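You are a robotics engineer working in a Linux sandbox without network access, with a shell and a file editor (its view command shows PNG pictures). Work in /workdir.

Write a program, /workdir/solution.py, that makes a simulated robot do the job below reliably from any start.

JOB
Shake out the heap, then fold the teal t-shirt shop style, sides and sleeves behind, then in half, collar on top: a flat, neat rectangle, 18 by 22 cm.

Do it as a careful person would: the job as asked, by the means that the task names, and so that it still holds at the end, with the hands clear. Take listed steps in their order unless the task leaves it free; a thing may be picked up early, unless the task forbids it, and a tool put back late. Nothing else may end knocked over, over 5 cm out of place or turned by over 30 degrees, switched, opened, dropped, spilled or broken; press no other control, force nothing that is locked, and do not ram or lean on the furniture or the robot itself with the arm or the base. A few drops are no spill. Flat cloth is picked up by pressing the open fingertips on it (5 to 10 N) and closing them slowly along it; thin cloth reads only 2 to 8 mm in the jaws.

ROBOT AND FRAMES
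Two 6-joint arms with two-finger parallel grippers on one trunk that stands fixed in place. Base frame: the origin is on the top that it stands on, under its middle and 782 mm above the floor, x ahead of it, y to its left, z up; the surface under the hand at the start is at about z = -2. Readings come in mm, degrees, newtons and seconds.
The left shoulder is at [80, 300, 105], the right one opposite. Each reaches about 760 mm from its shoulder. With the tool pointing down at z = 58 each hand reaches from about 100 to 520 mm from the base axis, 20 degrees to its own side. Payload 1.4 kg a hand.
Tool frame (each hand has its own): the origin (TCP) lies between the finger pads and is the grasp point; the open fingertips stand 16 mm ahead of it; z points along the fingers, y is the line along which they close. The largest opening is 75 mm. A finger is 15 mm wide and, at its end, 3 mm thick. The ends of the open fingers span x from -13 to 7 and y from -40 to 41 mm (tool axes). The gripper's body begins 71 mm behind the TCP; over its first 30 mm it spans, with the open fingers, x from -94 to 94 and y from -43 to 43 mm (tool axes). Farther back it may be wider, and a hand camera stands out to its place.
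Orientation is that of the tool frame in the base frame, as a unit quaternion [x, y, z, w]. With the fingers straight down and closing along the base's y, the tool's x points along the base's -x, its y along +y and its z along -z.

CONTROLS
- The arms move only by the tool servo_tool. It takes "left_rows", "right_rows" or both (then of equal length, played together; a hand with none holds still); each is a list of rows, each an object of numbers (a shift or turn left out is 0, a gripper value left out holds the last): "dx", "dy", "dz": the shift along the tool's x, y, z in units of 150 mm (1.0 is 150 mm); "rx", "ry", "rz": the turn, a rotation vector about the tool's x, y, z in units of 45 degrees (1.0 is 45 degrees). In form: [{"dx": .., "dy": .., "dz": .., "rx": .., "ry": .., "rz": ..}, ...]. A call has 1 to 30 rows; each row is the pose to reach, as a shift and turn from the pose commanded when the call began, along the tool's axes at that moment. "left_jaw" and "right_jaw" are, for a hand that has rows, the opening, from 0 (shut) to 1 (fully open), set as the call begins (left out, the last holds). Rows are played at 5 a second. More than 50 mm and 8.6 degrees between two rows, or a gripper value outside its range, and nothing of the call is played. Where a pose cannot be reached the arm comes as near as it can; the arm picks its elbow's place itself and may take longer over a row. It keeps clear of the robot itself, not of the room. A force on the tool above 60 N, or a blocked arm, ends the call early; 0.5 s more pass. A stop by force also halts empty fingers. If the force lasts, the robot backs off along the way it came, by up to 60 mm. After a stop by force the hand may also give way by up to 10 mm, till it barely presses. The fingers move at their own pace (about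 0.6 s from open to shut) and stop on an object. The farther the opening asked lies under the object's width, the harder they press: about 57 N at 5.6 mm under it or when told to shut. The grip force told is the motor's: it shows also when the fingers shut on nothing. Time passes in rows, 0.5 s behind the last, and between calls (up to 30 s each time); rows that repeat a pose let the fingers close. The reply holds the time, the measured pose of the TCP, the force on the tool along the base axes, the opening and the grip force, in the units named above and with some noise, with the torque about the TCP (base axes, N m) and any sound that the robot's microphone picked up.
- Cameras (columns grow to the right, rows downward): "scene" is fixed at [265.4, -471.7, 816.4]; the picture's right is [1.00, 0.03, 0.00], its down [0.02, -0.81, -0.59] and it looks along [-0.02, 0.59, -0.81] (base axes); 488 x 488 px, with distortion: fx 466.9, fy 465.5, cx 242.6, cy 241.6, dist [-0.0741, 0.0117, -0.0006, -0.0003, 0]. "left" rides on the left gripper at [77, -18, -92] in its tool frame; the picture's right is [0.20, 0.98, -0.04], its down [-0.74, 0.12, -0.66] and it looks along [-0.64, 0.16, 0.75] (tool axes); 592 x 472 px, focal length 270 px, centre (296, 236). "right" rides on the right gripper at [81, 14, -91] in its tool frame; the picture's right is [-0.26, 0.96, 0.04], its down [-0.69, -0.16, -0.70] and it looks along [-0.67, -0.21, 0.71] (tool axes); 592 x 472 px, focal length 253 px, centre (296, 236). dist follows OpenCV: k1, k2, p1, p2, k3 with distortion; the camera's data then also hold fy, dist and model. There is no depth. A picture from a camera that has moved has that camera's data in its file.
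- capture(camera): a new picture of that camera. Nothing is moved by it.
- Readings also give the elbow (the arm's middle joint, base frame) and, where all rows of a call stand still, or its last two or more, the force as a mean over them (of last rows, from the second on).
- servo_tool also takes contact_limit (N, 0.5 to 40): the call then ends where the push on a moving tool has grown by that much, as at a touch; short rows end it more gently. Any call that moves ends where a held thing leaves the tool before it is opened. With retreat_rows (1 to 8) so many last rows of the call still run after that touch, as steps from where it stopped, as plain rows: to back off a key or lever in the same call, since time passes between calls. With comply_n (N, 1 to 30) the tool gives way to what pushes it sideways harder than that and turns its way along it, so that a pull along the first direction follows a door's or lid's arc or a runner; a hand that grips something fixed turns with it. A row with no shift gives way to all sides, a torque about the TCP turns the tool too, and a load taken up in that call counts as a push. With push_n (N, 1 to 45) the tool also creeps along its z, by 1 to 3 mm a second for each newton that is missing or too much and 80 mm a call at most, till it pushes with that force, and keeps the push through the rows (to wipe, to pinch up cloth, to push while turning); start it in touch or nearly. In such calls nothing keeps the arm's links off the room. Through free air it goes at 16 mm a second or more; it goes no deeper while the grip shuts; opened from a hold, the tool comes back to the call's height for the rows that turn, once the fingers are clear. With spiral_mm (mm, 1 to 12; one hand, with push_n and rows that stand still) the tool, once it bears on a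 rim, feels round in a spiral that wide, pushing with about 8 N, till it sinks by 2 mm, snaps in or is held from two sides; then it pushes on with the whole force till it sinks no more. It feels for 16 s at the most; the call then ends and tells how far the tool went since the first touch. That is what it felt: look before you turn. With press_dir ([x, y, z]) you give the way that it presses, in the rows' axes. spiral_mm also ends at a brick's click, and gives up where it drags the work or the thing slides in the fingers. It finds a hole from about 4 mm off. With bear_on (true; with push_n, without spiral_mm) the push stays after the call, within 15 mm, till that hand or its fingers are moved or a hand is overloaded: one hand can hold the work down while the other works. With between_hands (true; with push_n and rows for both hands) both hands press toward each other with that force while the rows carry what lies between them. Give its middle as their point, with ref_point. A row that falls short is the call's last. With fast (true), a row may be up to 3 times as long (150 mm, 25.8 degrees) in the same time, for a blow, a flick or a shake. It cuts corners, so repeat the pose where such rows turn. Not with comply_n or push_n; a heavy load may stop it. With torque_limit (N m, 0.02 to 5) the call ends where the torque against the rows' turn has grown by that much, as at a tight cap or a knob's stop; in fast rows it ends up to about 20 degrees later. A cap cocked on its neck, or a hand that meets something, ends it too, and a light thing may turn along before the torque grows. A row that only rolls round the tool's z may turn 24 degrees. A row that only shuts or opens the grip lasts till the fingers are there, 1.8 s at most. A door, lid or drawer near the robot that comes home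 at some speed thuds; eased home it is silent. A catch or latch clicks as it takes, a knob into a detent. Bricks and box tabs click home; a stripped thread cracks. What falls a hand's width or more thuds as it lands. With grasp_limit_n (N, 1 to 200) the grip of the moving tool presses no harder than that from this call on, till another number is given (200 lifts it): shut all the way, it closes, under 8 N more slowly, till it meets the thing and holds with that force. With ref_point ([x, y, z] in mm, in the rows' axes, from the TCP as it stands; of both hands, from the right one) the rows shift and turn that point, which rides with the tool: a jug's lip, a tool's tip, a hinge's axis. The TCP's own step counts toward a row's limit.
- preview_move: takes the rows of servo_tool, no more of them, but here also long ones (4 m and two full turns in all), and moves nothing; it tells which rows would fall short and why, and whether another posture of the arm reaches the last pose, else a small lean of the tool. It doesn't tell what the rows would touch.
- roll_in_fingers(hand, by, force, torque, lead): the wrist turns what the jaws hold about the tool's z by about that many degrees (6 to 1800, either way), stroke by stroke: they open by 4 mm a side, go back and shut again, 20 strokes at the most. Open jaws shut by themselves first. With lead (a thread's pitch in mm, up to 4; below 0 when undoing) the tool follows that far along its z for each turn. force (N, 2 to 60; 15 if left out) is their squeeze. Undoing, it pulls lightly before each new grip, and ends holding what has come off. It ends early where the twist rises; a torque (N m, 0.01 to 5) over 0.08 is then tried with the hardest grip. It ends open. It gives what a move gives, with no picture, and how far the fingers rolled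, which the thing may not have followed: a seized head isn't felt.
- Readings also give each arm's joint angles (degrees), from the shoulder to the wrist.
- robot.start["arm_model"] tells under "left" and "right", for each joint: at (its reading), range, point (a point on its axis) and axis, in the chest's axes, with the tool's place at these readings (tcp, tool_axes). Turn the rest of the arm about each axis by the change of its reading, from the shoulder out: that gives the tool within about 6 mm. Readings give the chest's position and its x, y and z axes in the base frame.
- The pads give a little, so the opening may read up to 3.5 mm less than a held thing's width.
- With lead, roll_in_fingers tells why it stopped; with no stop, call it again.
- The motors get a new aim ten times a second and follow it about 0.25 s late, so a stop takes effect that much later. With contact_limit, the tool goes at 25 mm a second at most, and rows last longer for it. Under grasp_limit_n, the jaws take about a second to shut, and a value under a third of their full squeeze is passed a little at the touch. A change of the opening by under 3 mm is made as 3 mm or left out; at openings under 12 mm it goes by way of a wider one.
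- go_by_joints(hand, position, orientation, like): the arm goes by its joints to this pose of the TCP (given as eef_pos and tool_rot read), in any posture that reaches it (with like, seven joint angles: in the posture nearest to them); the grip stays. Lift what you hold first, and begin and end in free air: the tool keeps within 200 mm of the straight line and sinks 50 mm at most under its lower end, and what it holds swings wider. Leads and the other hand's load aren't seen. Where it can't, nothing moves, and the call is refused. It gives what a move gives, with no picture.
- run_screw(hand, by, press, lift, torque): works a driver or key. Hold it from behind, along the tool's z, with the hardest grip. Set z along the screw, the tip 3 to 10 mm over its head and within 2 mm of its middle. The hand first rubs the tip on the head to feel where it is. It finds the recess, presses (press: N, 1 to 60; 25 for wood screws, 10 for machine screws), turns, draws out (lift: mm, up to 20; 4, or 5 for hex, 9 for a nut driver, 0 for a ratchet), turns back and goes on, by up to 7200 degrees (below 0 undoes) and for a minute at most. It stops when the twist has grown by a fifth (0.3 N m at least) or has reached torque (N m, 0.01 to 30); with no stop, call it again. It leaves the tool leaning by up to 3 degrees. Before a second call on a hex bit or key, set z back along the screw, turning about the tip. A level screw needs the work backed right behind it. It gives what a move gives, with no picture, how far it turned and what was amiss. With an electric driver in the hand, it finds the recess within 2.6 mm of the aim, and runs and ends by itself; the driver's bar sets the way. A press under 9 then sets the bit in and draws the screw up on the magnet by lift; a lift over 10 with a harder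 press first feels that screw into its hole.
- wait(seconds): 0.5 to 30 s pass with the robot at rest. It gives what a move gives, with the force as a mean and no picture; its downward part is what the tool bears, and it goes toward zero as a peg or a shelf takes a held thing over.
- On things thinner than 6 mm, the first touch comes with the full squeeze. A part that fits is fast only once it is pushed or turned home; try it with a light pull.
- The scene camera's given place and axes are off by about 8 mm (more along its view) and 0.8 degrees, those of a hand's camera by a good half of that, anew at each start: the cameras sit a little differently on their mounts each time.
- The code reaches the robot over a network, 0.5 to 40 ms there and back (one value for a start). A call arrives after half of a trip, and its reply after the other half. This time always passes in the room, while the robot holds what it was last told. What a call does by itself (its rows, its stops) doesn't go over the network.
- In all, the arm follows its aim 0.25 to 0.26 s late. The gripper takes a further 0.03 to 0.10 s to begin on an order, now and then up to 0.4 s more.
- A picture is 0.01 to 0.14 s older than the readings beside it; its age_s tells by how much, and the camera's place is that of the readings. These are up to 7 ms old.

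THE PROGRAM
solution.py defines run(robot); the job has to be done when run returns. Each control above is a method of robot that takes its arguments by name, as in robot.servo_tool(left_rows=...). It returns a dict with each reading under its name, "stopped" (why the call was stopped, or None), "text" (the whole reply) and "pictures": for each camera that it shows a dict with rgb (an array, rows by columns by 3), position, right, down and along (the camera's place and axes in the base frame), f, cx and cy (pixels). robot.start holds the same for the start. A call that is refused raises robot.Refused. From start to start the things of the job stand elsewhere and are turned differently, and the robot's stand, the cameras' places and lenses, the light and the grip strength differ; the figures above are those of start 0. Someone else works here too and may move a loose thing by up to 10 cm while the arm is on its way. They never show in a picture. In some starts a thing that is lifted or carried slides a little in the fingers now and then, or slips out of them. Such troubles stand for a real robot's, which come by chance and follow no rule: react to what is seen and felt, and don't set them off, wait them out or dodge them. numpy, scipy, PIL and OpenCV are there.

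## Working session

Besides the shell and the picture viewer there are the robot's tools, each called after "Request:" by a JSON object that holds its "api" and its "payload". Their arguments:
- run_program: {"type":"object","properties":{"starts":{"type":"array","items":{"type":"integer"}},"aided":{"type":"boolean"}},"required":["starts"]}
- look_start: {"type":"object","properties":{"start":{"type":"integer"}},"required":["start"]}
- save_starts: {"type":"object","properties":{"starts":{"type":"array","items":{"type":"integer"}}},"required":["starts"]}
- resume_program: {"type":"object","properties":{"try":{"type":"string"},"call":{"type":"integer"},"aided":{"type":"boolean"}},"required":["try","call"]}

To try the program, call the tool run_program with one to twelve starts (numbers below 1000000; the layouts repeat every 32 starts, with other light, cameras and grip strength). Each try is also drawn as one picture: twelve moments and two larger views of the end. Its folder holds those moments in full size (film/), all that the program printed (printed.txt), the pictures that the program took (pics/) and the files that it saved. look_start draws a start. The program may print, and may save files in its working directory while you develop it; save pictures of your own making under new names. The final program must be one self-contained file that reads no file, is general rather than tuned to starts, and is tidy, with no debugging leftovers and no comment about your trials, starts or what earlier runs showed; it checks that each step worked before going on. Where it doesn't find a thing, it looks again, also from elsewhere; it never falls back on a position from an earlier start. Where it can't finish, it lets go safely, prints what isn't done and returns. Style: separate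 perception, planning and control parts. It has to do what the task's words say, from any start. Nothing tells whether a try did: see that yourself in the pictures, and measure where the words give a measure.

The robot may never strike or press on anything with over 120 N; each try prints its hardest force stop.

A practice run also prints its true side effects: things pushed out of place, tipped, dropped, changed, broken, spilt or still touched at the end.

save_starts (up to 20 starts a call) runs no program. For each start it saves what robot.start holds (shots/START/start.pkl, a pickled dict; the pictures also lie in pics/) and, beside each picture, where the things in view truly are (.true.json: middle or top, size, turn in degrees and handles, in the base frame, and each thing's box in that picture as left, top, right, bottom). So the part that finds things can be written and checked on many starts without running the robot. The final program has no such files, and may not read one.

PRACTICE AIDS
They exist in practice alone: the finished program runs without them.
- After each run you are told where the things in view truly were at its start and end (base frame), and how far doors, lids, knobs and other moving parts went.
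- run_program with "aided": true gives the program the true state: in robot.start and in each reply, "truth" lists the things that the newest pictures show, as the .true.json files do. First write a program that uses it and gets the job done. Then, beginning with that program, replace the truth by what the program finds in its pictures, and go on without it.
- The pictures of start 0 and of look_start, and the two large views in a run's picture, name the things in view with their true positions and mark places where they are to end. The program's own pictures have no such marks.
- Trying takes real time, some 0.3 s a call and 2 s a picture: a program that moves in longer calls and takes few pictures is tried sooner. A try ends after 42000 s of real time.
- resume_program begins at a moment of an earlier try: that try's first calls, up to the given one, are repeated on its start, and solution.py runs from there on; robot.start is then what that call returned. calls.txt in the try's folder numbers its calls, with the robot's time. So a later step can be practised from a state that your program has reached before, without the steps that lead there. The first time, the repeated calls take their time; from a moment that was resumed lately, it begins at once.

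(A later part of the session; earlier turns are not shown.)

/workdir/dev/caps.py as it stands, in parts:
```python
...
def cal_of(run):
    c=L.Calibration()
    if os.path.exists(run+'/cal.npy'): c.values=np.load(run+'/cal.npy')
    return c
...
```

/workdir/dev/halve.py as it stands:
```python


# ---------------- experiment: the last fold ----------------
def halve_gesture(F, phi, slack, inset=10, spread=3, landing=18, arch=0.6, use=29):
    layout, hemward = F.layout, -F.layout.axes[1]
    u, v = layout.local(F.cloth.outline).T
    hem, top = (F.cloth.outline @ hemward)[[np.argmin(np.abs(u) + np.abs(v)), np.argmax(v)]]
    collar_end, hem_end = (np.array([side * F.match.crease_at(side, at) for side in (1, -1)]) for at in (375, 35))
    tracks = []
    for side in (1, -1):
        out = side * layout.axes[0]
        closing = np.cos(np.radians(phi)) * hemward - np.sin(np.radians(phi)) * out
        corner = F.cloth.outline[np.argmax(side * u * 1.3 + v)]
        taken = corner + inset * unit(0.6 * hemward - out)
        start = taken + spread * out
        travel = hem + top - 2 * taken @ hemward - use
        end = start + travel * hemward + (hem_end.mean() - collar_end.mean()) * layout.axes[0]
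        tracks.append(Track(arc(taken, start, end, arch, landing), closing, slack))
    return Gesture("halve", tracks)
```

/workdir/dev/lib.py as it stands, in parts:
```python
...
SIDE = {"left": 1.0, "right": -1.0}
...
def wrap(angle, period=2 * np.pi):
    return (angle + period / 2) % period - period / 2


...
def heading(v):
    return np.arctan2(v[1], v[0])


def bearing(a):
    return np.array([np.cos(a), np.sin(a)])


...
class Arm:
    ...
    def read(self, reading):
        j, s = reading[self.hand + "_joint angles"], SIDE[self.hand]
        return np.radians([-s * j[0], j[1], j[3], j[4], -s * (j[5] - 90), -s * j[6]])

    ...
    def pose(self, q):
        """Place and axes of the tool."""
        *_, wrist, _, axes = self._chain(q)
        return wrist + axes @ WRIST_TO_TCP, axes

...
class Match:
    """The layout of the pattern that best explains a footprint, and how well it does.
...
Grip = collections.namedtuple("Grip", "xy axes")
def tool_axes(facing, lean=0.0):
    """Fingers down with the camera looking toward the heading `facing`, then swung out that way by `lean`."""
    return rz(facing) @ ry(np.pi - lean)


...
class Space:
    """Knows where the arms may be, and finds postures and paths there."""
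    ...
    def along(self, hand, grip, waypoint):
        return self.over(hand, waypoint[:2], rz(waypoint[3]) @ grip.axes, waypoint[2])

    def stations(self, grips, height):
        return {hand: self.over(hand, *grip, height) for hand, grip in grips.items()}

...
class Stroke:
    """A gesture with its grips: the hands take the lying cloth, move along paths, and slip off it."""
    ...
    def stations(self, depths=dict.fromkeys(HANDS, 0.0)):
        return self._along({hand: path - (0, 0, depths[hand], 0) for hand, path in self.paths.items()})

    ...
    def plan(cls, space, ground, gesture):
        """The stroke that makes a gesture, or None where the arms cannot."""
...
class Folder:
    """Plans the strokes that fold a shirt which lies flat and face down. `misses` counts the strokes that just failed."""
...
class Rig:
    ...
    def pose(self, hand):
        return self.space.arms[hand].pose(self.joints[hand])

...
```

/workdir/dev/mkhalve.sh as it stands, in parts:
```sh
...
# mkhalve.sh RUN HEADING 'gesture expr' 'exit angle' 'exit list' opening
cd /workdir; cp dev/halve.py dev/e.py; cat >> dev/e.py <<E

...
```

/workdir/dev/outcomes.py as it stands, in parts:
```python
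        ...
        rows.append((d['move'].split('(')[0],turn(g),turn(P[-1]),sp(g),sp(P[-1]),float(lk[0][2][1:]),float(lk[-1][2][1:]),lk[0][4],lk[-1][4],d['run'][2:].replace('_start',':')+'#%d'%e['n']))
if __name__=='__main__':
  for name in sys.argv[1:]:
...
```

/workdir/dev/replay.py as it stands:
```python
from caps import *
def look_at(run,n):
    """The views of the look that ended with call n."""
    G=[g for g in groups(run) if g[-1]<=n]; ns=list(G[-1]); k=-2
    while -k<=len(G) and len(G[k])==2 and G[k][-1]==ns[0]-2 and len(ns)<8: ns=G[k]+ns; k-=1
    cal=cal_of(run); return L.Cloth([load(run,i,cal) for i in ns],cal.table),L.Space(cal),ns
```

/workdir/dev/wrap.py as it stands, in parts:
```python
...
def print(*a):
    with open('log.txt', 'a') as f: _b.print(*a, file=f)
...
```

View /workdir/view/m.jpg

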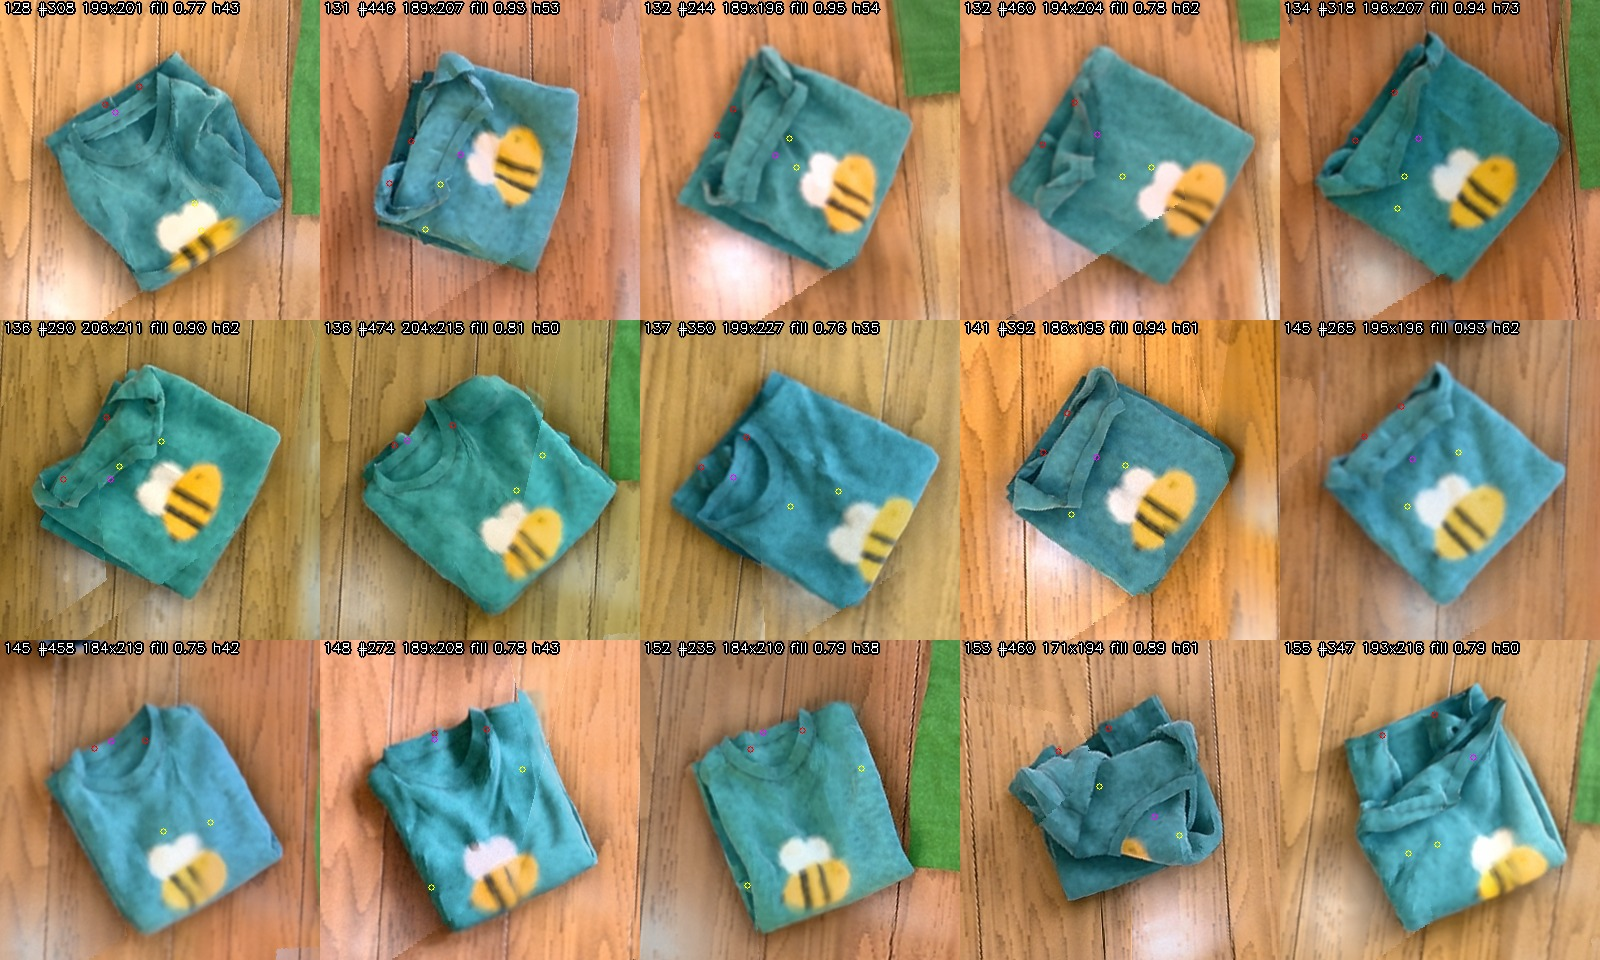

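```bash
cd /workdir/dev && cat > t.py <<'E'
from replay import *
import re
for run in sorted(glob.glob('/workdir/runs/'+sys.argv[1]+'_*'),key=lambda r:int(r.split('start')[1])):
    ls=open(run+'/log.txt').read().split('\n'); h=None
    for i,l in enumerate(ls):
        if l.startswith('MATCH'): n=int(l.split()[1]); h=float(re.search(r',(-?\d+)\)',l).group(1))
        if l.startswith('PLAN HALVE'):
            g=re.findall(r'([lr])\((-?\d+),(-?\d+) f(-?\d+) l(-?\d+)\)',l); ends=re.findall(r'\[([^\]]*)\]',l)
            S=L.Space(caps.cal_of(run)); d=np.r_[L.bearing(np.radians(h)),0]; c=np.cross([0,0,1],d); o='%s #%d h%d'%(run.split('start')[1],n,h)
            for (hd,x,y,f,le),e in zip(g,ends):
                hand={'l':'left','r':'right'}[hd]; G=L.Grip(np.array([float(x),float(y)]),L.tool_axes(np.radians(float(f)),np.radians(float(le))))
                A=S.arms[hand].pose(S.along(hand,G,np.array(e.split(),float)))[1]
                def desc(A): return 'phi%d fw%d out%d'%(np.degrees(L.wrap(L.heading(A[:,1])-np.radians(h),np.pi))*-L.SIDE[hand],np.degrees(np.arctan2(A[:,2]@d,-A[2,2])),np.degrees(np.arctan2(A[:,2]@c,-A[2,2]))*L.SIDE[hand])
                o+=' | %s %s > %s'%(hd,desc(G.axes),desc(A))
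            ws=[re.findall(r' w(\d+\.\d)',x) for x in ls[i+1:i+9] if x.startswith('  #')]
            print(o,[w for w in ws if float(w[0])<15][-1:])
E
python3 t.py 035; echo; python3 t.py 030; H=170 python3 zoom.py 6 266 '030_start*:-1'
```

```text
Traceback (most recent call last):
  File "/workdir/dev/t.py", line 9, in <module>
    S=L.Space(caps.cal_of(run)); d=np.r_[L.bearing(np.radians(h)),0]; c=np.cross([0,0,1],d); o='%s #%d h%d'%(run.split('start')[1],n,h)
              ^^^^
NameError: name 'caps' is not defined
Traceback (most recent call last):
  File "/workdir/dev/t.py", line 9, in <module>
    S=L.Space(caps.cal_of(run)); d=np.r_[L.bearing(np.radians(h)),0]; c=np.cross([0,0,1],d); o='%s #%d h%d'%(run.split('start')[1],n,h)
              ^^^^
NameError: name 'caps' is not defined
```

View /workdir/view/m.jpg

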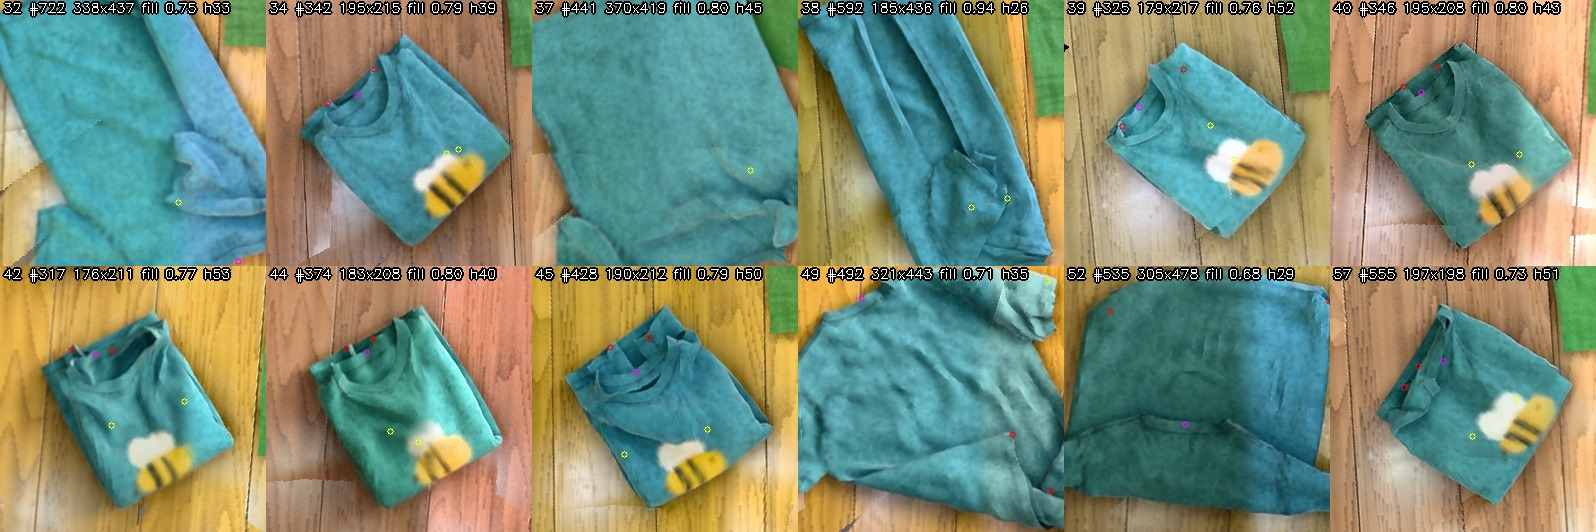

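```bash
cd /workdir/dev && sed -i 's/caps.cal_of/cal_of/' t.py && python3 t.py 035; echo; python3 t.py 030; cp t.py halvegrips.py; cat pinches.py; cat replay.py
```

```text
128 #281 h35 | l phi52 fw-31 out-25 > phi52 fw-31 out-25 | r phi68 fw9 out3 > phi67 fw17 out4 [['3.4', '2.0']]
131 #421 h61 | l phi38 fw-19 out-24 > phi37 fw-19 out-24 | r phi53 fw16 out12 > phi54 fw27 out14 [['2.4', '3.2']]
132 #218 h51 | l phi38 fw-25 out-31 > phi38 fw-25 out-31 | r phi68 fw9 out3 > phi67 fw26 out6 [['1.6', '4.1']]
132 #436 h60 | l phi52 fw-24 out-19 > phi52 fw-24 out-19 | r phi54 fw8 out5 > phi53 fw22 out9 [['2.8', '2.9']]
134 #294 h43 | l phi53 fw-31 out-25 > phi52 fw-31 out-25 | r phi54 fw8 out5 > phi54 fw20 out6 [['2.9', '3.2']]
136 #257 h56 | l phi83 fw-37 out-5 > phi80 fw-27 out-1 | r phi54 fw-16 out-12 > phi44 fw16 out-3 [['3.1', '3.1']]
136 #449 h33 | l phi53 fw-24 out-19 > phi52 fw-24 out-19 | r phi68 fw9 out3 > phi66 fw12 out3 [['3.7', '2.8']]
137 #317 h58 | l phi22 fw-16 out-35 > phi5 fw0 out-30 | r phi53 fw16 out12 > phi55 fw39 out18 [['1.6', '2.4']]
141 #365 h52 | l phi38 fw-25 out-31 > phi37 fw-25 out-31 | r phi69 fw9 out3 > phi70 fw20 out3 [['2.3', '3.8']]
145 #239 h45 | l phi23 fw-16 out-35 > phi23 fw-16 out-35 | r phi69 fw9 out3 > phi71 fw33 out3 [['3.1', '3.2']]
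145 #433 h30 | l phi37 fw-25 out-31 > phi37 fw-25 out-31 | r phi53 fw8 out6 > phi52 fw14 out4 [['1.5', '3.6']]
148 #238 h20 | l phi39 fw-26 out-31 > phi38 fw-26 out-31 | r phi53 fw8 out6 > phi54 fw8 out4 [['0.0', '0.0']]
148 #248 h20 | l phi22 fw-16 out-35 > phi22 fw-16 out-35 | r phi53 fw8 out6 > phi53 fw8 out6 [['1.7', '2.4']]
152 #211 h21 | l phi22 fw-16 out-35 > phi23 fw-16 out-35 | r phi68 fw9 out3 > phi66 fw12 out0 [['2.2', '2.6']]
153 #177 h45 | l phi37 fw-25 out-31 > phi37 fw-25 out-31 | r phi68 fw9 out3 > phi69 fw25 out5 [['0.0', '3.1']]
153 #421 h41 | l phi82 fw-29 out-4 > phi86 fw-23 out2 | r phi68 fw28 out12 > phi68 fw33 out9 [['4.1', '2.4']]
155 #322 h22 | l phi37 fw-25 out-31 > phi37 fw-25 out-31 | r phi53 fw0 out0 > phi51 fw14 out0 [['2.2', '1.9']]

34 #318 h45 | l phi30 fw-21 out-34 > phi29 fw-21 out-34 | r phi-45 fw28 out-28 > phi-45 fw28 out-28 [['1.0', '1.6']]
37 #319 h16 | l phi0 fw0 out-20 > phi0 fw0 out-20 | r phi-15 fw11 out-37 > phi-15 fw18 out-31 [['1.9', '3.0']]
38 #466 h26 | l phi-14 fw5 out-19 > phi-15 fw5 out-19 | r phi-15 fw11 out-37 > phi-16 fw28 out-33 [['0.0', '2.2']]
38 #485 h26 | l phi-14 fw5 out-19 > phi-14 fw5 out-19 | r phi-15 fw11 out-37 > phi-22 fw30 out-34 [['0.0', '2.2']]
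38 #505 h26 | l phi-14 fw5 out-19 > phi-15 fw5 out-19 | r phi-15 fw11 out-37 > phi-18 fw30 out-34 [['0.0', '2.1']]
38 #525 h25 | l phi-15 fw5 out-19 > phi-15 fw5 out-19 | r phi-15 fw11 out-37 > phi-21 fw30 out-34 [['0.0', '2.2']]
38 #545 h25 | l phi-15 fw5 out-19 > phi-15 fw5 out-19 | r phi-15 fw11 out-37 > phi-21 fw30 out-34 [['0.0', '2.2']]
38 #565 h25 | l phi-15 fw5 out-19 > phi-15 fw5 out-19 | r phi-15 fw11 out-37 > phi-21 fw30 out-34 [['0.0', '2.4']]
39 #254 h47 | l phi29 fw-16 out-26 > phi29 fw-16 out-26 | r phi-30 fw16 out-26 > phi-34 fw30 out-21 [['0.0', '2.9']]
39 #269 h48 | l phi30 fw-16 out-26 > phi30 fw-16 out-26 | r phi-45 fw28 out-28 > phi-49 fw32 out-21 [['0.0', '1.9']]
39 #284 h49 | l phi29 fw-16 out-26 > phi30 fw-16 out-26 | r phi-45 fw22 out-22 > phi-48 fw31 out-17 [['0.0', '0.0']]
39 #296 h49 | l phi29 fw-21 out-34 > phi30 fw-21 out-34 | r phi-45 fw14 out-14 > phi-44 fw30 out-11 [['0.0', '2.6']]
39 #310 h50 | l phi29 fw-16 out-26 > phi29 fw-16 out-26 | r phi-29 fw16 out-26 > phi-33 fw28 out-20 [['1.9', '1.9']]
40 #282 h27 | l phi14 fw-5 out-19 > phi14 fw-5 out-19 | r phi0 fw0 out-38 > phi-1 fw4 out-27 [['0.0', '1.9']]
40 #298 h28 | l phi15 fw-5 out-19 > phi15 fw-5 out-19 | r phi0 fw0 out-38 > phi-1 fw4 out-27 [['0.0', '1.9']]
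40 #329 h42 | l phi14 fw-8 out-29 > phi14 fw-8 out-29 | r phi-45 fw22 out-22 > phi-46 fw26 out-16 [['1.9', '1.7']]
42 #239 h27 | l phi0 fw0 out-38 > phi0 fw0 out-38 | r phi-29 fw5 out-8 > phi-28 fw15 out-10 [['0.0', '1.6']]
42 #254 h28 | l phi0 fw0 out-29 > phi0 fw0 out-29 | r phi0 fw0 out-29 > phi0 fw13 out-24 [['0.0', '3.0']]
42 #271 h28 | l phi0 fw0 out-20 > phi0 fw0 out-20 | r phi0 fw0 out-38 > phi-2 fw13 out-29 [['0.0', '2.8']]
42 #286 h29 | l phi0 fw0 out-29 > phi0 fw0 out-29 | r phi0 fw0 out-29 > phi-1 fw13 out-24 [['0.0', '2.6']]
42 #301 h29 | l phi0 fw0 out-20 > phi0 fw0 out-20 | r phi0 fw0 out-38 > phi-3 fw13 out-29 [['2.2', '2.4']]
44 #278 h28 | l phi15 fw-5 out-19 > phi14 fw-5 out-19 | r phi0 fw0 out-38 > phi-1 fw11 out-28 [['0.0', '0.0']]
44 #294 h28 | l phi15 fw-8 out-29 > phi15 fw-8 out-29 | r phi0 fw0 out-38 > phi-2 fw10 out-28 [['0.0', '0.0']]
44 #309 h28 | l phi15 fw-8 out-29 > phi14 fw-8 out-29 | r phi-14 fw11 out-37 > phi-15 fw11 out-25 [['0.0', '0.0']]
44 #325 h29 | l phi15 fw-8 out-29 > phi15 fw-8 out-29 | r phi-15 fw11 out-37 > phi-16 fw11 out-25 [['1.7', '0.0']]
44 #342 h30 | l phi14 fw-8 out-29 > phi14 fw-8 out-29 | r phi-14 fw11 out-37 > phi-15 fw11 out-37 [['2.1', '0.0']]
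44 #358 h31 | l phi29 fw-10 out-17 > phi29 fw-10 out-17 | r phi-30 fw21 out-34 > phi-30 fw21 out-34 [['2.5', '1.7']]
45 #396 h34 | l phi0 fw0 out-29 > phi0 fw0 out-29 | r phi-29 fw16 out-26 > phi-34 fw25 out-19 [['2.3', '0.0']]
45 #412 h35 | l phi0 fw0 out-29 > phi0 fw0 out-29 | r phi-30 fw16 out-26 > phi-28 fw22 out-21 [['2.3', '1.9']]
49 #386 h24 | l phi14 fw-5 out-19 > phi14 fw-5 out-19 | r phi-15 fw11 out-37 > phi-15 fw11 out-37 [['0.0', '1.8']]
49 #402 h24 | l phi14 fw-5 out-19 > phi15 fw-5 out-19 | r phi-15 fw11 out-37 > phi-15 fw11 out-37 [['1.7', '1.9']]
52 #333 h49 | l phi15 fw-8 out-29 > phi15 fw-8 out-29 | r phi-45 fw22 out-22 > phi-49 fw33 out-16 [['0.0', '0.0']]
52 #352 h50 | l phi14 fw-11 out-37 > phi14 fw-11 out-37 | r phi45 fw14 out14 > phi47 fw29 out13 [['0.0', '2.0']]
52 #366 h51 | l phi15 fw-11 out-37 > phi14 fw-11 out-37 | r phi45 fw14 out14 > phi46 fw30 out14 [['0.0', '2.0']]
52 #382 h54 | l phi14 fw-11 out-37 > phi14 fw-11 out-37 | r phi45 fw14 out14 > phi46 fw27 out14 [['0.0', '2.4']]
52 #399 h55 | l phi14 fw-11 out-37 > phi14 fw-11 out-37 | r phi45 fw14 out14 > phi45 fw25 out15 [['0.0', '2.7']]
52 #416 h58 | l phi29 fw-21 out-34 > phi29 fw-21 out-34 | r phi-45 fw14 out-14 > phi-44 fw23 out-7 [['0.0', '2.4']]
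52 #434 h62 | l phi29 fw-21 out-34 > phi30 fw-21 out-34 | r phi-45 fw14 out-14 > phi-44 fw20 out-7 [['0.0', '1.4']]
52 #452 h63 | l phi14 fw-8 out-29 > phi14 fw-8 out-29 | r phi-45 fw22 out-22 > phi-44 fw22 out-22 [['0.0', '2.4']]
57 #496 h54 | l phi29 fw-21 out-34 > phi29 fw-21 out-34 | r phi45 fw14 out14 > phi48 fw32 out16 [['1.6', '0.0']]
57 #514 h57 | l phi30 fw-21 out-34 > phi29 fw-21 out-34 | r phi45 fw14 out14 > phi46 fw31 out17 [['2.0', '0.0']]
57 #531 h57 | l phi30 fw-21 out-34 > phi29 fw-21 out-34 | r phi45 fw14 out14 > phi45 fw29 out17 [['2.3', '2.0']]
# pinches.py runglob: depth of both finger contact points in the cloth (hover view), and the width read after shutting
from replay import *
for run in sorted(glob.glob('/workdir/runs/'+sys.argv[1]+'*')):
    lines=open(run+'/log.txt').read().split('\n'); cal=cal_of(run); S=L.Space(cal); out=[]
    for i,l in enumerate(lines):
        if l.startswith('LOOK'): n=int(l.split()[1])
        if not re.match('PLAN (%s)'%sys.argv[2],l): continue
        caps=[m for m in numbers(run) if m>n][:2]; G=re.findall(r' ([lr])\((-?\d+),(-?\d+) f(-?\d+) l(-?\d+)\)',l)
        rows=[m for m in lines[i+1:i+9] if m.startswith('  #')]
        shut=next((j for j,m in enumerate(rows) if j and all(float(re.search(h+r'\[[^w]*w([\d.]+)',m).group(1))<15 for h,*_ in G)),None)
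        if not shut or any('SETBACK' in m for m in lines[i+1:i+1+shut]): continue
        s=l.split()[1][:2]
        for (h,x,y,f,ln),m in zip(G,caps):
            c=np.array([float(x),float(y)]); R=L.tool_axes(np.radians(float(f)),np.radians(float(ln))); v=load(run,m,cal)
            rgb,seen=v.on_plane(S.table+4); T=L.grow(L.grow(L.is_teal(rgb),4),-4); D=L.distance_to(~T)-L.distance_to(T)
            p=c+np.outer([-13,13],R[:2,1])+np.sign(float(ln))*10*R[:2,0]*(1 if R[2,0]*float(ln)<0 else -1); d=sorted(L.sample(D,p))
            wd=re.search(h+r'\[[^w]*w([\d.]+)',rows[min(shut+1,len(rows)-1)]).group(1); F=re.search(h+r'\[[^F]*F\[\S+ \S+ (\S+)\]',rows[shut-1]).group(1)
            s+=' %s%s[%d,%d]F%s%s'%(h,ln,d[0],d[1],F,'=MISS' if float(wd)<.6 else '='+wd)
        out.append(s)
    print(run.split('start')[-1]+':',' | '.join(out))
from caps import *
def look_at(run,n):
    """The views of the look that ended with call n."""
    G=[g for g in groups(run) if g[-1]<=n]; ns=list(G[-1]); k=-2
    while -k<=len(G) and len(G[k])==2 and G[k][-1]==ns[0]-2 and len(ns)<8: ns=G[k]+ns; k-=1
    cal=cal_of(run); return L.Cloth([load(run,i,cal) for i in ns],cal.table),L.Space(cal),ns
```

```bash
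cd /workdir/dev && cat > feash.py <<'E'
from replay import *
import re,itertools
from multiprocessing import Pool
exec(open('halve.py').read(),L.__dict__)
def desc(A,h,hand):
    d=np.r_[L.bearing(h),0]; c=np.cross([0,0,1],d)
    return np.round([np.degrees(L.wrap(L.heading(A[:,1])-h,np.pi))*-L.SIDE[hand],np.degrees(np.arctan2(A[:,2]@d,-A[2,2])),np.degrees(np.arctan2(A[:,2]@c,-A[2,2]))*L.SIDE[hand]]).astype(int)
def strips(pat):
    for run in sorted(glob.glob('/workdir/runs/'+pat+'_*'),key=lambda r:int(r.split('start')[1])):
        last=-99
        for l in open(run+'/log.txt'):
            if l.startswith('MATCH'): n=int(l.split()[1]); h=float(re.search(r',(-?\d+)\)',l).group(1))
            if l.startswith('PLAN HALVE'):
                if n>last+60: yield run,n,h
                last=n
def one(a):
    run,n,h=a; C,S,_=look_at(run,n); F=L.Folder(S,L.Match(C,np.radians(h),(1,-1)),0); o='%s #%d (%d,%d,%d)'%(run.split('start')[1],n,*F.layout.middle,h)
    for phi,slack in eval(sys.argv[2]):
        s=L.Stroke.plan(S,F.ground,L.halve_gesture(F,phi,slack)); o+=' |'
        if not s: o+=' -'; continue
        for hand in L.HANDS: o+=' %s%s>%d'%(hand[0],desc(s.grips[hand].axes,F.layout.hemward,hand),desc(S.arms[hand].pose(s.stations()[-1][hand])[1],F.layout.hemward,hand)[1])
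    return re.sub(r'\[ +','[',re.sub(' +',' ',o))
if __name__=='__main__':
    with Pool(2) as p:
        for o in p.imap(one,strips(sys.argv[1])): print(o,flush=True)
E
time python3 feash.py 035 '[(0,15),(15,15),(30,0)]'; sed -n 60,145p ../src/10_arm.py
```

```text
128 #281 (368,14,35) | l[0 0 -38]>0 r[-15 8 -29]>14 | l[15 -11 -37]>-11 r[0 0 -30]>12 | -
131 #421 (322,35,61) | - | - | -
132 #218 (333,32,51) | - | - | -
132 #436 (318,24,60) | - | - | -
134 #294 (316,43,43) | - | l[30 -10 -17]>-10 r[0 0 -38]>16 | -
136 #257 (278,41,56) | - | - | -
136 #449 (353,-24,33) | l[15 -11 -37]>-11 r[-15 5 -19]>10 | l[15 -11 -37]>-11 r[0 0 -20]>7 | l[30 -21 -34]>-21 r[30 -10 -17]>11
137 #317 (353,97,58) | l[15 -8 -29]>4 r[-15 11 -37]>39 | - | -
141 #365 (324,11,52) | - | - | -
145 #239 (363,71,45) | l[15 -11 -37]>-11 r[-15 11 -37]>32 | - | -
145 #433 (352,-16,30) | l[0 0 -38]>0 r[0 0 -30]>9 | l[15 -11 -37]>-11 r[0 0 -30]>9 | -
148 #238 (335,-3,20) | - | l[30 -16 -27]>-16 r[30 -16 -27]>-3 | l[30 -16 -27]>-16 r[30 -16 -27]>-3
152 #211 (346,-1,21) | l[0 0 -38]>0 r[15 -11 -37]>1 | l[15 -11 -37]>-11 r[15 -11 -37]>1 | l[30 -21 -34]>-21 r[30 -21 -34]>1
153 #177 (366,22,45) | l[15 -11 -37]>-11 r[-15 11 -37]>23 | - | -
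153 #421 (331,111,41) | l[0 0 -30]>6 r[-15 11 -37]>30 | - | -
155 #322 (335,23,22) | l[0 0 -30]>0 r[0 0 -30]>6 | l[15 -8 -29]>-8 r[15 -11 -37]>4 | l[30 -16 -27]>-16 r[30 -16 -27]>4
                       [-44, 0, -130, 40], [-44, 0, -166, 45], [12, 0, -122, 22], [48, 0, -112, 24],
                       [86, 0, -102, 38]], float)
WRIST_BALLS = np.array([[-62, 0, 0, 52], [-45, 0, -45, 42]], float)
BALL_RADII = np.r_[HAND_BALLS[:, 3], WRIST_BALLS[:, 3], 60, 70, 62, 55, 50, 45, np.full(6, 40.0)]
WRIST_BALL, FIRST_ARM_BALL = 5, len(HAND_BALLS) + len(WRIST_BALLS)


class Arm:
    """Kinematics of one arm. Joint vectors are motor angles; `offset` is what the links truly differ by."""

    def __init__(self, hand, offset=np.zeros(6)):
        self.hand = hand
        self.base = np.array([60.0, 300.0 * SIDE[hand], 0.0])
        self.origin, self.offset = self.base, np.zeros(6)
        if offset.any():
            self.origin = self.base + self.pose(JOINT_HOME)[0] - self.pose(JOINT_HOME + offset)[0]
            self.offset = offset

    def read(self, reading):
        j, s = reading[self.hand + "_joint angles"], SIDE[self.hand]
        return np.radians([-s * j[0], j[1], j[3], j[4], -s * (j[5] - 90), -s * j[6]])

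    def _chain(self, q):
        q = q + self.offset
        yaw = rz(q[0])
        shoulder = self.origin + yaw @ SHOULDER
        elbow = shoulder + yaw @ ry(q[1])[:, 2] * UPPER_ARM
        knuckle = elbow + yaw @ ry(q[1] + q[2] - FOREARM_BEND)[:, 2] * FOREARM
        link = yaw @ ry(q[1] + q[2] + q[3])
        return shoulder, elbow, knuckle, knuckle + link[:, 2] * WRIST_LINK, link, link @ rx(q[4]) @ rz(q[5])

    def pose(self, q):
        """Place and axes of the tool."""
        *_, wrist, _, axes = self._chain(q)
        return wrist + axes @ WRIST_TO_TCP, axes

    def balls(self, q):
        """Centres of the spheres that cover the arm, in the order of BALL_RADII."""
        shoulder, elbow, knuckle, wrist, link, axes = self._chain(q)
        s = np.arange(6)[:, None] / 5
        return np.vstack([wrist + (WRIST_TO_TCP + HAND_BALLS[:, :3]) @ axes.T, wrist + WRIST_BALLS[:, :3] @ link.T,
                          elbow + s * (knuckle - elbow), shoulder + s * (elbow - shoulder)])

    def solve(self, place, axes):
        """Joints for a pose of the tool, or None."""
        wrist = place - axes @ WRIST_TO_TCP - self.origin
        yaw = heading(wrist)
        local = rz(-yaw) @ axes
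        swing = -np.arcsin(np.clip(local[1, 2], -1, 1))
        pitch = (np.arctan2(local[0, 2], local[2, 2]) + 1.2) % (2 * np.pi) - 1.2
        roll = heading((ry(pitch) @ rx(swing)).T @ local[:, 0])
        out = np.hypot(wrist[0], wrist[1]) - SHOULDER[0] - WRIST_LINK * np.sin(pitch)
        lift, bend = self._two_links(out, wrist[2] - SHOULDER[2] - WRIST_LINK * np.cos(pitch), FOREARM)
        q = np.array([yaw, lift, bend + FOREARM_BEND, pitch - lift - bend - FOREARM_BEND, swing, roll]) - self.offset
        return q if allowed(q) else None

    def solve_place(self, place, wrists):
        """For rows of the three wrist joints: the joints that put the TCP at a place, and the tool's axes."""
        flex, swing, roll = (wrists + self.offset[3:]).T
        link = ry(flex)
        hand = link @ rx(swing) @ rz(roll)
        x, y, z = (ry(-FOREARM_BEND)[:, 2] * FOREARM + link[:, :, 2] * WRIST_LINK + hand @ WRIST_TO_TCP).T
        aim = place - self.origin
        out = np.sqrt(np.maximum(aim[0] ** 2 + aim[1] ** 2 - y ** 2, 0))
        lift, bend = self._two_links(np.where(out > 0, out, np.nan) - SHOULDER[0], aim[2] - SHOULDER[2], np.hypot(x, z))
        yaw, bend = heading(aim) - np.arctan2(y, out), bend - np.arctan2(x, z)
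        return np.c_[yaw, lift, bend, flex, swing, roll] - self.offset, rz(yaw) @ ry(lift + bend) @ hand

    @staticmethod
    def _two_links(out, rise, second):
        c = (out ** 2 + rise ** 2 - UPPER_ARM ** 2 - second ** 2) / (2 * UPPER_ARM * second)
        bend = np.arccos(np.where(np.abs(c) < 0.985, c, np.nan))
        return np.arctan2(out, rise) - np.arctan2(second * np.sin(bend), UPPER_ARM + second * c), bend


def allowed(q):
    return np.all((q >= JOINT_LOW - 1e-6) & (q <= JOINT_HIGH + 1e-6), axis=-1)


NOMINAL = {hand: Arm(hand) for hand in HANDS}


def gap_between(balls_a, balls_b):
    return (norm(balls_a[:, None] - balls_b) - BALL_RADII[:, None] - BALL_RADII).min()


real	0m8.314s
user	0m15.626s
sys	0m0.350s
```

```bash
cd /workdir/dev && H=250 python3 zoom.py 6 266 '035_start131:421,437' '035_start132:218,235' '035_start134:294,309' '035_start141:365,383' '035_start145:239,256,433,449' '035_start152:211,226' '035_start128:281,299' '035_start155:322,338'
```

```text
(no output)
```

View /workdir/view/m.jpg

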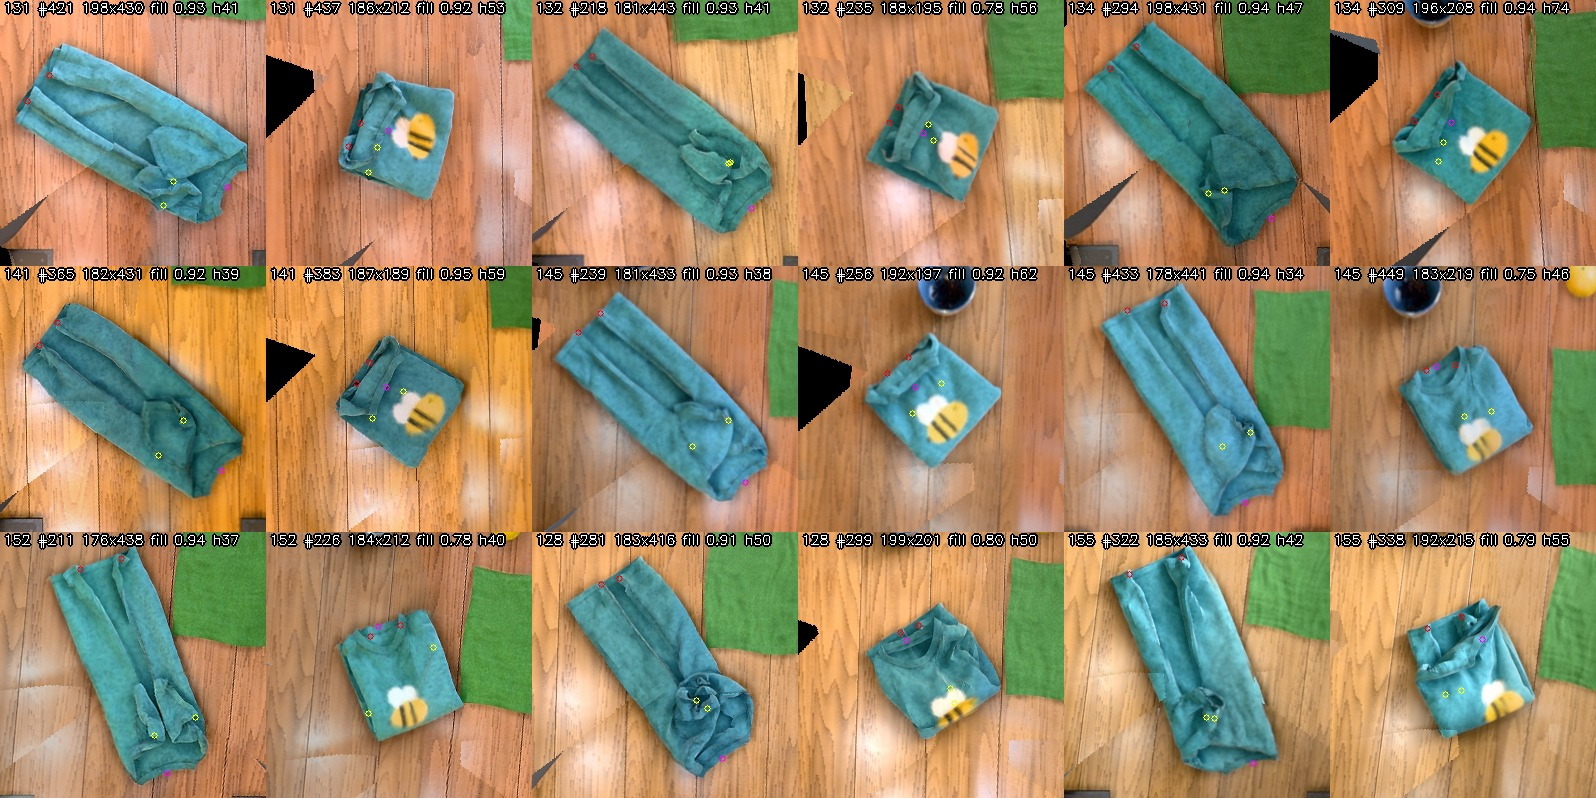

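```bash
cd /workdir/dev && python3 halvegrips.py 032; python3 pinches.py 032 HALVE; python3 pinches.py 030 HALVE; python3 pinches.py 035 HALVE; grep -l "packet" ../runs/032*/log.txt | wc -l; A=""; for r in ../runs/032_*; do n=$(grep -B1 "NOTE packet" $r/log.txt | grep LOOK | awk '{print $2}' | paste -sd,); [ -n "$n" ] && A="$A $(basename $r):$n"; done; H=170 python3 zoom.py 6 266 $A
```

```text
97 #488 h23 | l phi14 fw-11 out-37 > phi15 fw-11 out-37 | r phi14 fw-11 out-37 > phi11 fw9 out-30 [['1.9', '1.7']]
107 #235 h31 | l phi29 fw-21 out-34 > phi29 fw-21 out-34 | r phi-15 fw11 out-37 > phi-17 fw18 out-30 [['1.9', '2.7']]
110 #440 h36 | l phi0 fw0 out-38 > phi0 fw0 out-38 | r phi-29 fw21 out-34 > phi-35 fw36 out-28 [['2.5', '1.7']]
111 #327 h31 | l phi0 fw0 out-38 > phi0 fw0 out-38 | r phi-15 fw11 out-37 > phi-20 fw27 out-29 [['0.0', '0.0']]
111 #349 h34 | l phi0 fw0 out-38 > phi0 fw0 out-38 | r phi0 fw0 out-38 > phi-5 fw23 out-30 [['0.0', '2.6']]
111 #409 h35 | l phi0 fw0 out-38 > phi0 fw0 out-38 | r phi0 fw0 out-38 > phi-3 fw25 out-30 [['1.5', '2.0']]
114 #530 h33 | l phi0 fw0 out-38 > phi0 fw0 out-38 | r phi-30 fw21 out-34 > phi-34 fw30 out-26 [['2.2', '1.9']]
117 #273 h27 | l phi0 fw0 out-38 > phi0 fw0 out-38 | r phi0 fw0 out-38 > phi0 fw0 out-38 [['0.0', '2.7']]
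117 #301 h25 | l phi0 fw0 out-38 > phi0 fw0 out-38 | r phi15 fw-11 out-37 > phi15 fw3 out-27 [['0.0', '1.6']]
117 #314 h26 | l phi0 fw0 out-38 > phi0 fw0 out-38 | r phi0 fw0 out-38 > phi0 fw1 out-27 [['2.0', '2.0']]
100: 
107: HA l38[-9,8]F11=1.9 r38[-12,2]F11=2.7
110: HA l38[-12,-4]F12=2.5 r38[-8,-6]F14=1.7
111: HA l38[-29,-19]F13=MISS r38[-6,-5]F14=MISS | HA l38[-17,-7]F11=MISS r38[-8,-6]F15=2.6 | HA l38[-23,-9]F12=1.5 r38[-8,-6]F13=2.0
112: 
114: HA l38[-23,-8]F12=2.2 r38[-6,-2]F13=1.9
115: 
117: HA l38[-14,-5]F12=MISS r38[-25,-7]F18=2.7 | HA l38[-16,-11]F12=MISS r38[-26,-11]F20=1.6 | HA l38[-15,-11]F12=2.0 r38[-21,-16]F19=2.0
118: 
119: 
97: HA l38[-15,-8]F12=1.9 r38[-14,2]F17=1.9
99: 
32: 
34: HA l38[-20,6]F10=1.0 r38[-11,-10]F14=1.6
37: HA l20[-15,-7]F19=1.9 r38[-14,-4]F11=3.0
38: HA l20[-12,2]F23=MISS r38[-8,2]F11=2.2 | HA l20[-12,7]F25=MISS r38[-7,-2]F15=2.2 | HA l20[-12,4]F22=MISS r38[-6,2]F16=2.1 | HA l20[-12,6]F23=MISS r38[-6,2]F12=2.2 | HA l20[-11,5]F23=MISS r38[-7,4]F18=2.2 | HA l20[-11,5]F24=MISS r38[-7,2]F12=2.4
39: HA l30[-12,2]F19=MISS r30[-21,-19]F17=2.9 | HA l30[-12,5]F18=MISS r38[-19,-18]F17=1.9 | HA l38[-18,-2]F12=MISS r20[-20,-18]F15=2.6 | HA l30[-15,4]F19=1.9 r30[-16,-16]F12=1.9
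40: HA l20[-18,5]F13=MISS r38[-12,8]F11=1.9 | HA l20[-14,11]F13=MISS r38[-16,8]F12=1.9 | HA l30[-11,12]F13=1.9 r30[-18,-8]F16=1.7
42: HA l38[-10,-2]F11=MISS r10[-16,-10]F14=1.6 | HA l30[-11,5]F15=MISS r30[-12,-4]F13=3.0 | HA l20[-10,-4]F20=MISS r38[-12,2]F14=2.8 | HA l30[-11,-2]F12=MISS r30[-12,-2]F12=2.6 | HA l20[-10,-6]F18=2.2 r38[-11,5]F13=2.4
44: HA l20[-12,-2]F18=MISS r38[-14,5]F13=MISS | HA l30[-15,-2]F12=MISS r38[-7,8]F14=MISS | HA l30[-12,2]F13=MISS r38[-7,2]F20=MISS | HA l30[-15,-2]F14=1.7 r38[-6,2]F18=MISS | HA l30[-15,2]F12=2.1 r38[-7,2]F14=MISS | HA l20[-16,6]F16=2.5 r38[-6,-4]F15=1.7
45: HA l30[-10,-2]F16=2.3 r30[-13,-6]F16=MISS | HA l30[-14,2]F16=2.3 r30[-12,-6]F15=1.9
49: HA l20[-21,-8]F20=MISS r38[-4,11]F13=1.8 | HA l20[-15,2]F20=1.7 r38[-2,10]F13=1.9
52: HA l30[-19,-8]F12=MISS r30[-12,-8]F18=MISS | HA l38[-18,-4]F21=MISS r20[-10,18]F19=2.0 | HA l38[-20,-5]F11=MISS r20[-10,16]F17=2.0 | HA l38[-18,-4]F11=MISS r20[-13,14]F18=2.4 | HA l38[-16,-4]F11=MISS r20[-10,16]F19=2.7 | HA l38[-22,-2]F11=MISS r20[-16,-14]F13=2.4 | HA l38[-22,-2]F11=MISS r20[-18,-13]F16=1.4 | HA l30[-17,-2]F13=MISS r-30[-15,-4]F9=2.4
57: HA l38[-8,14]F11=1.6 r20[-9,2]F15=MISS | HA l38[-14,9]F12=2.0 r20[-10,2]F20=MISS | HA l38[-14,11]F11=2.3 r20[-10,11]F18=2.0
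128: HA l38[-8,15]F13=3.4 r10[-6,18]F16=2.0
131: HA l30[-16,6]F13=2.4 r20[-8,18]F16=3.4
132: HA l38[-17,4]F12=1.6 r10[-10,12]F19=4.1 | HA l30[-12,13]F12=2.8 r10[-10,14]F19=2.9
134: HA l38[-15,6]F15=2.9 r10[-4,19]F26=3.2
136: HA l38[-2,24]F12=3.1 r-20[-5,19]F10=3.2 | HA l30[-11,11]F12=3.9 r10[-10,11]F17=2.8
137: HA l38[-12,8]F11=1.6 r20[-12,7]F15=2.4
141: HA l38[-18,2]F12=2.3 r10[-8,15]F17=3.8
145: HA l38[-13,5]F11=3.1 r10[-6,20]F13=3.2 | HA l38[-14,2]F12=1.5 r10[-2,23]F15=3.6
148: HA l38[-8,-2]F12=1.7 r10[-4,21]F25=2.4
152: HA l38[-18,-4]F12=2.2 r10[-4,21]F13=2.6
153: HA l38[-7,12]F10=MISS r10[-6,20]F19=3.1 | HA l-30[-2,4]F11=4.1 r30[-10,18]F14=2.4
155: HA l38[-26,-9]F11=2.2 r0[-2,14]F16=2.1
12
```

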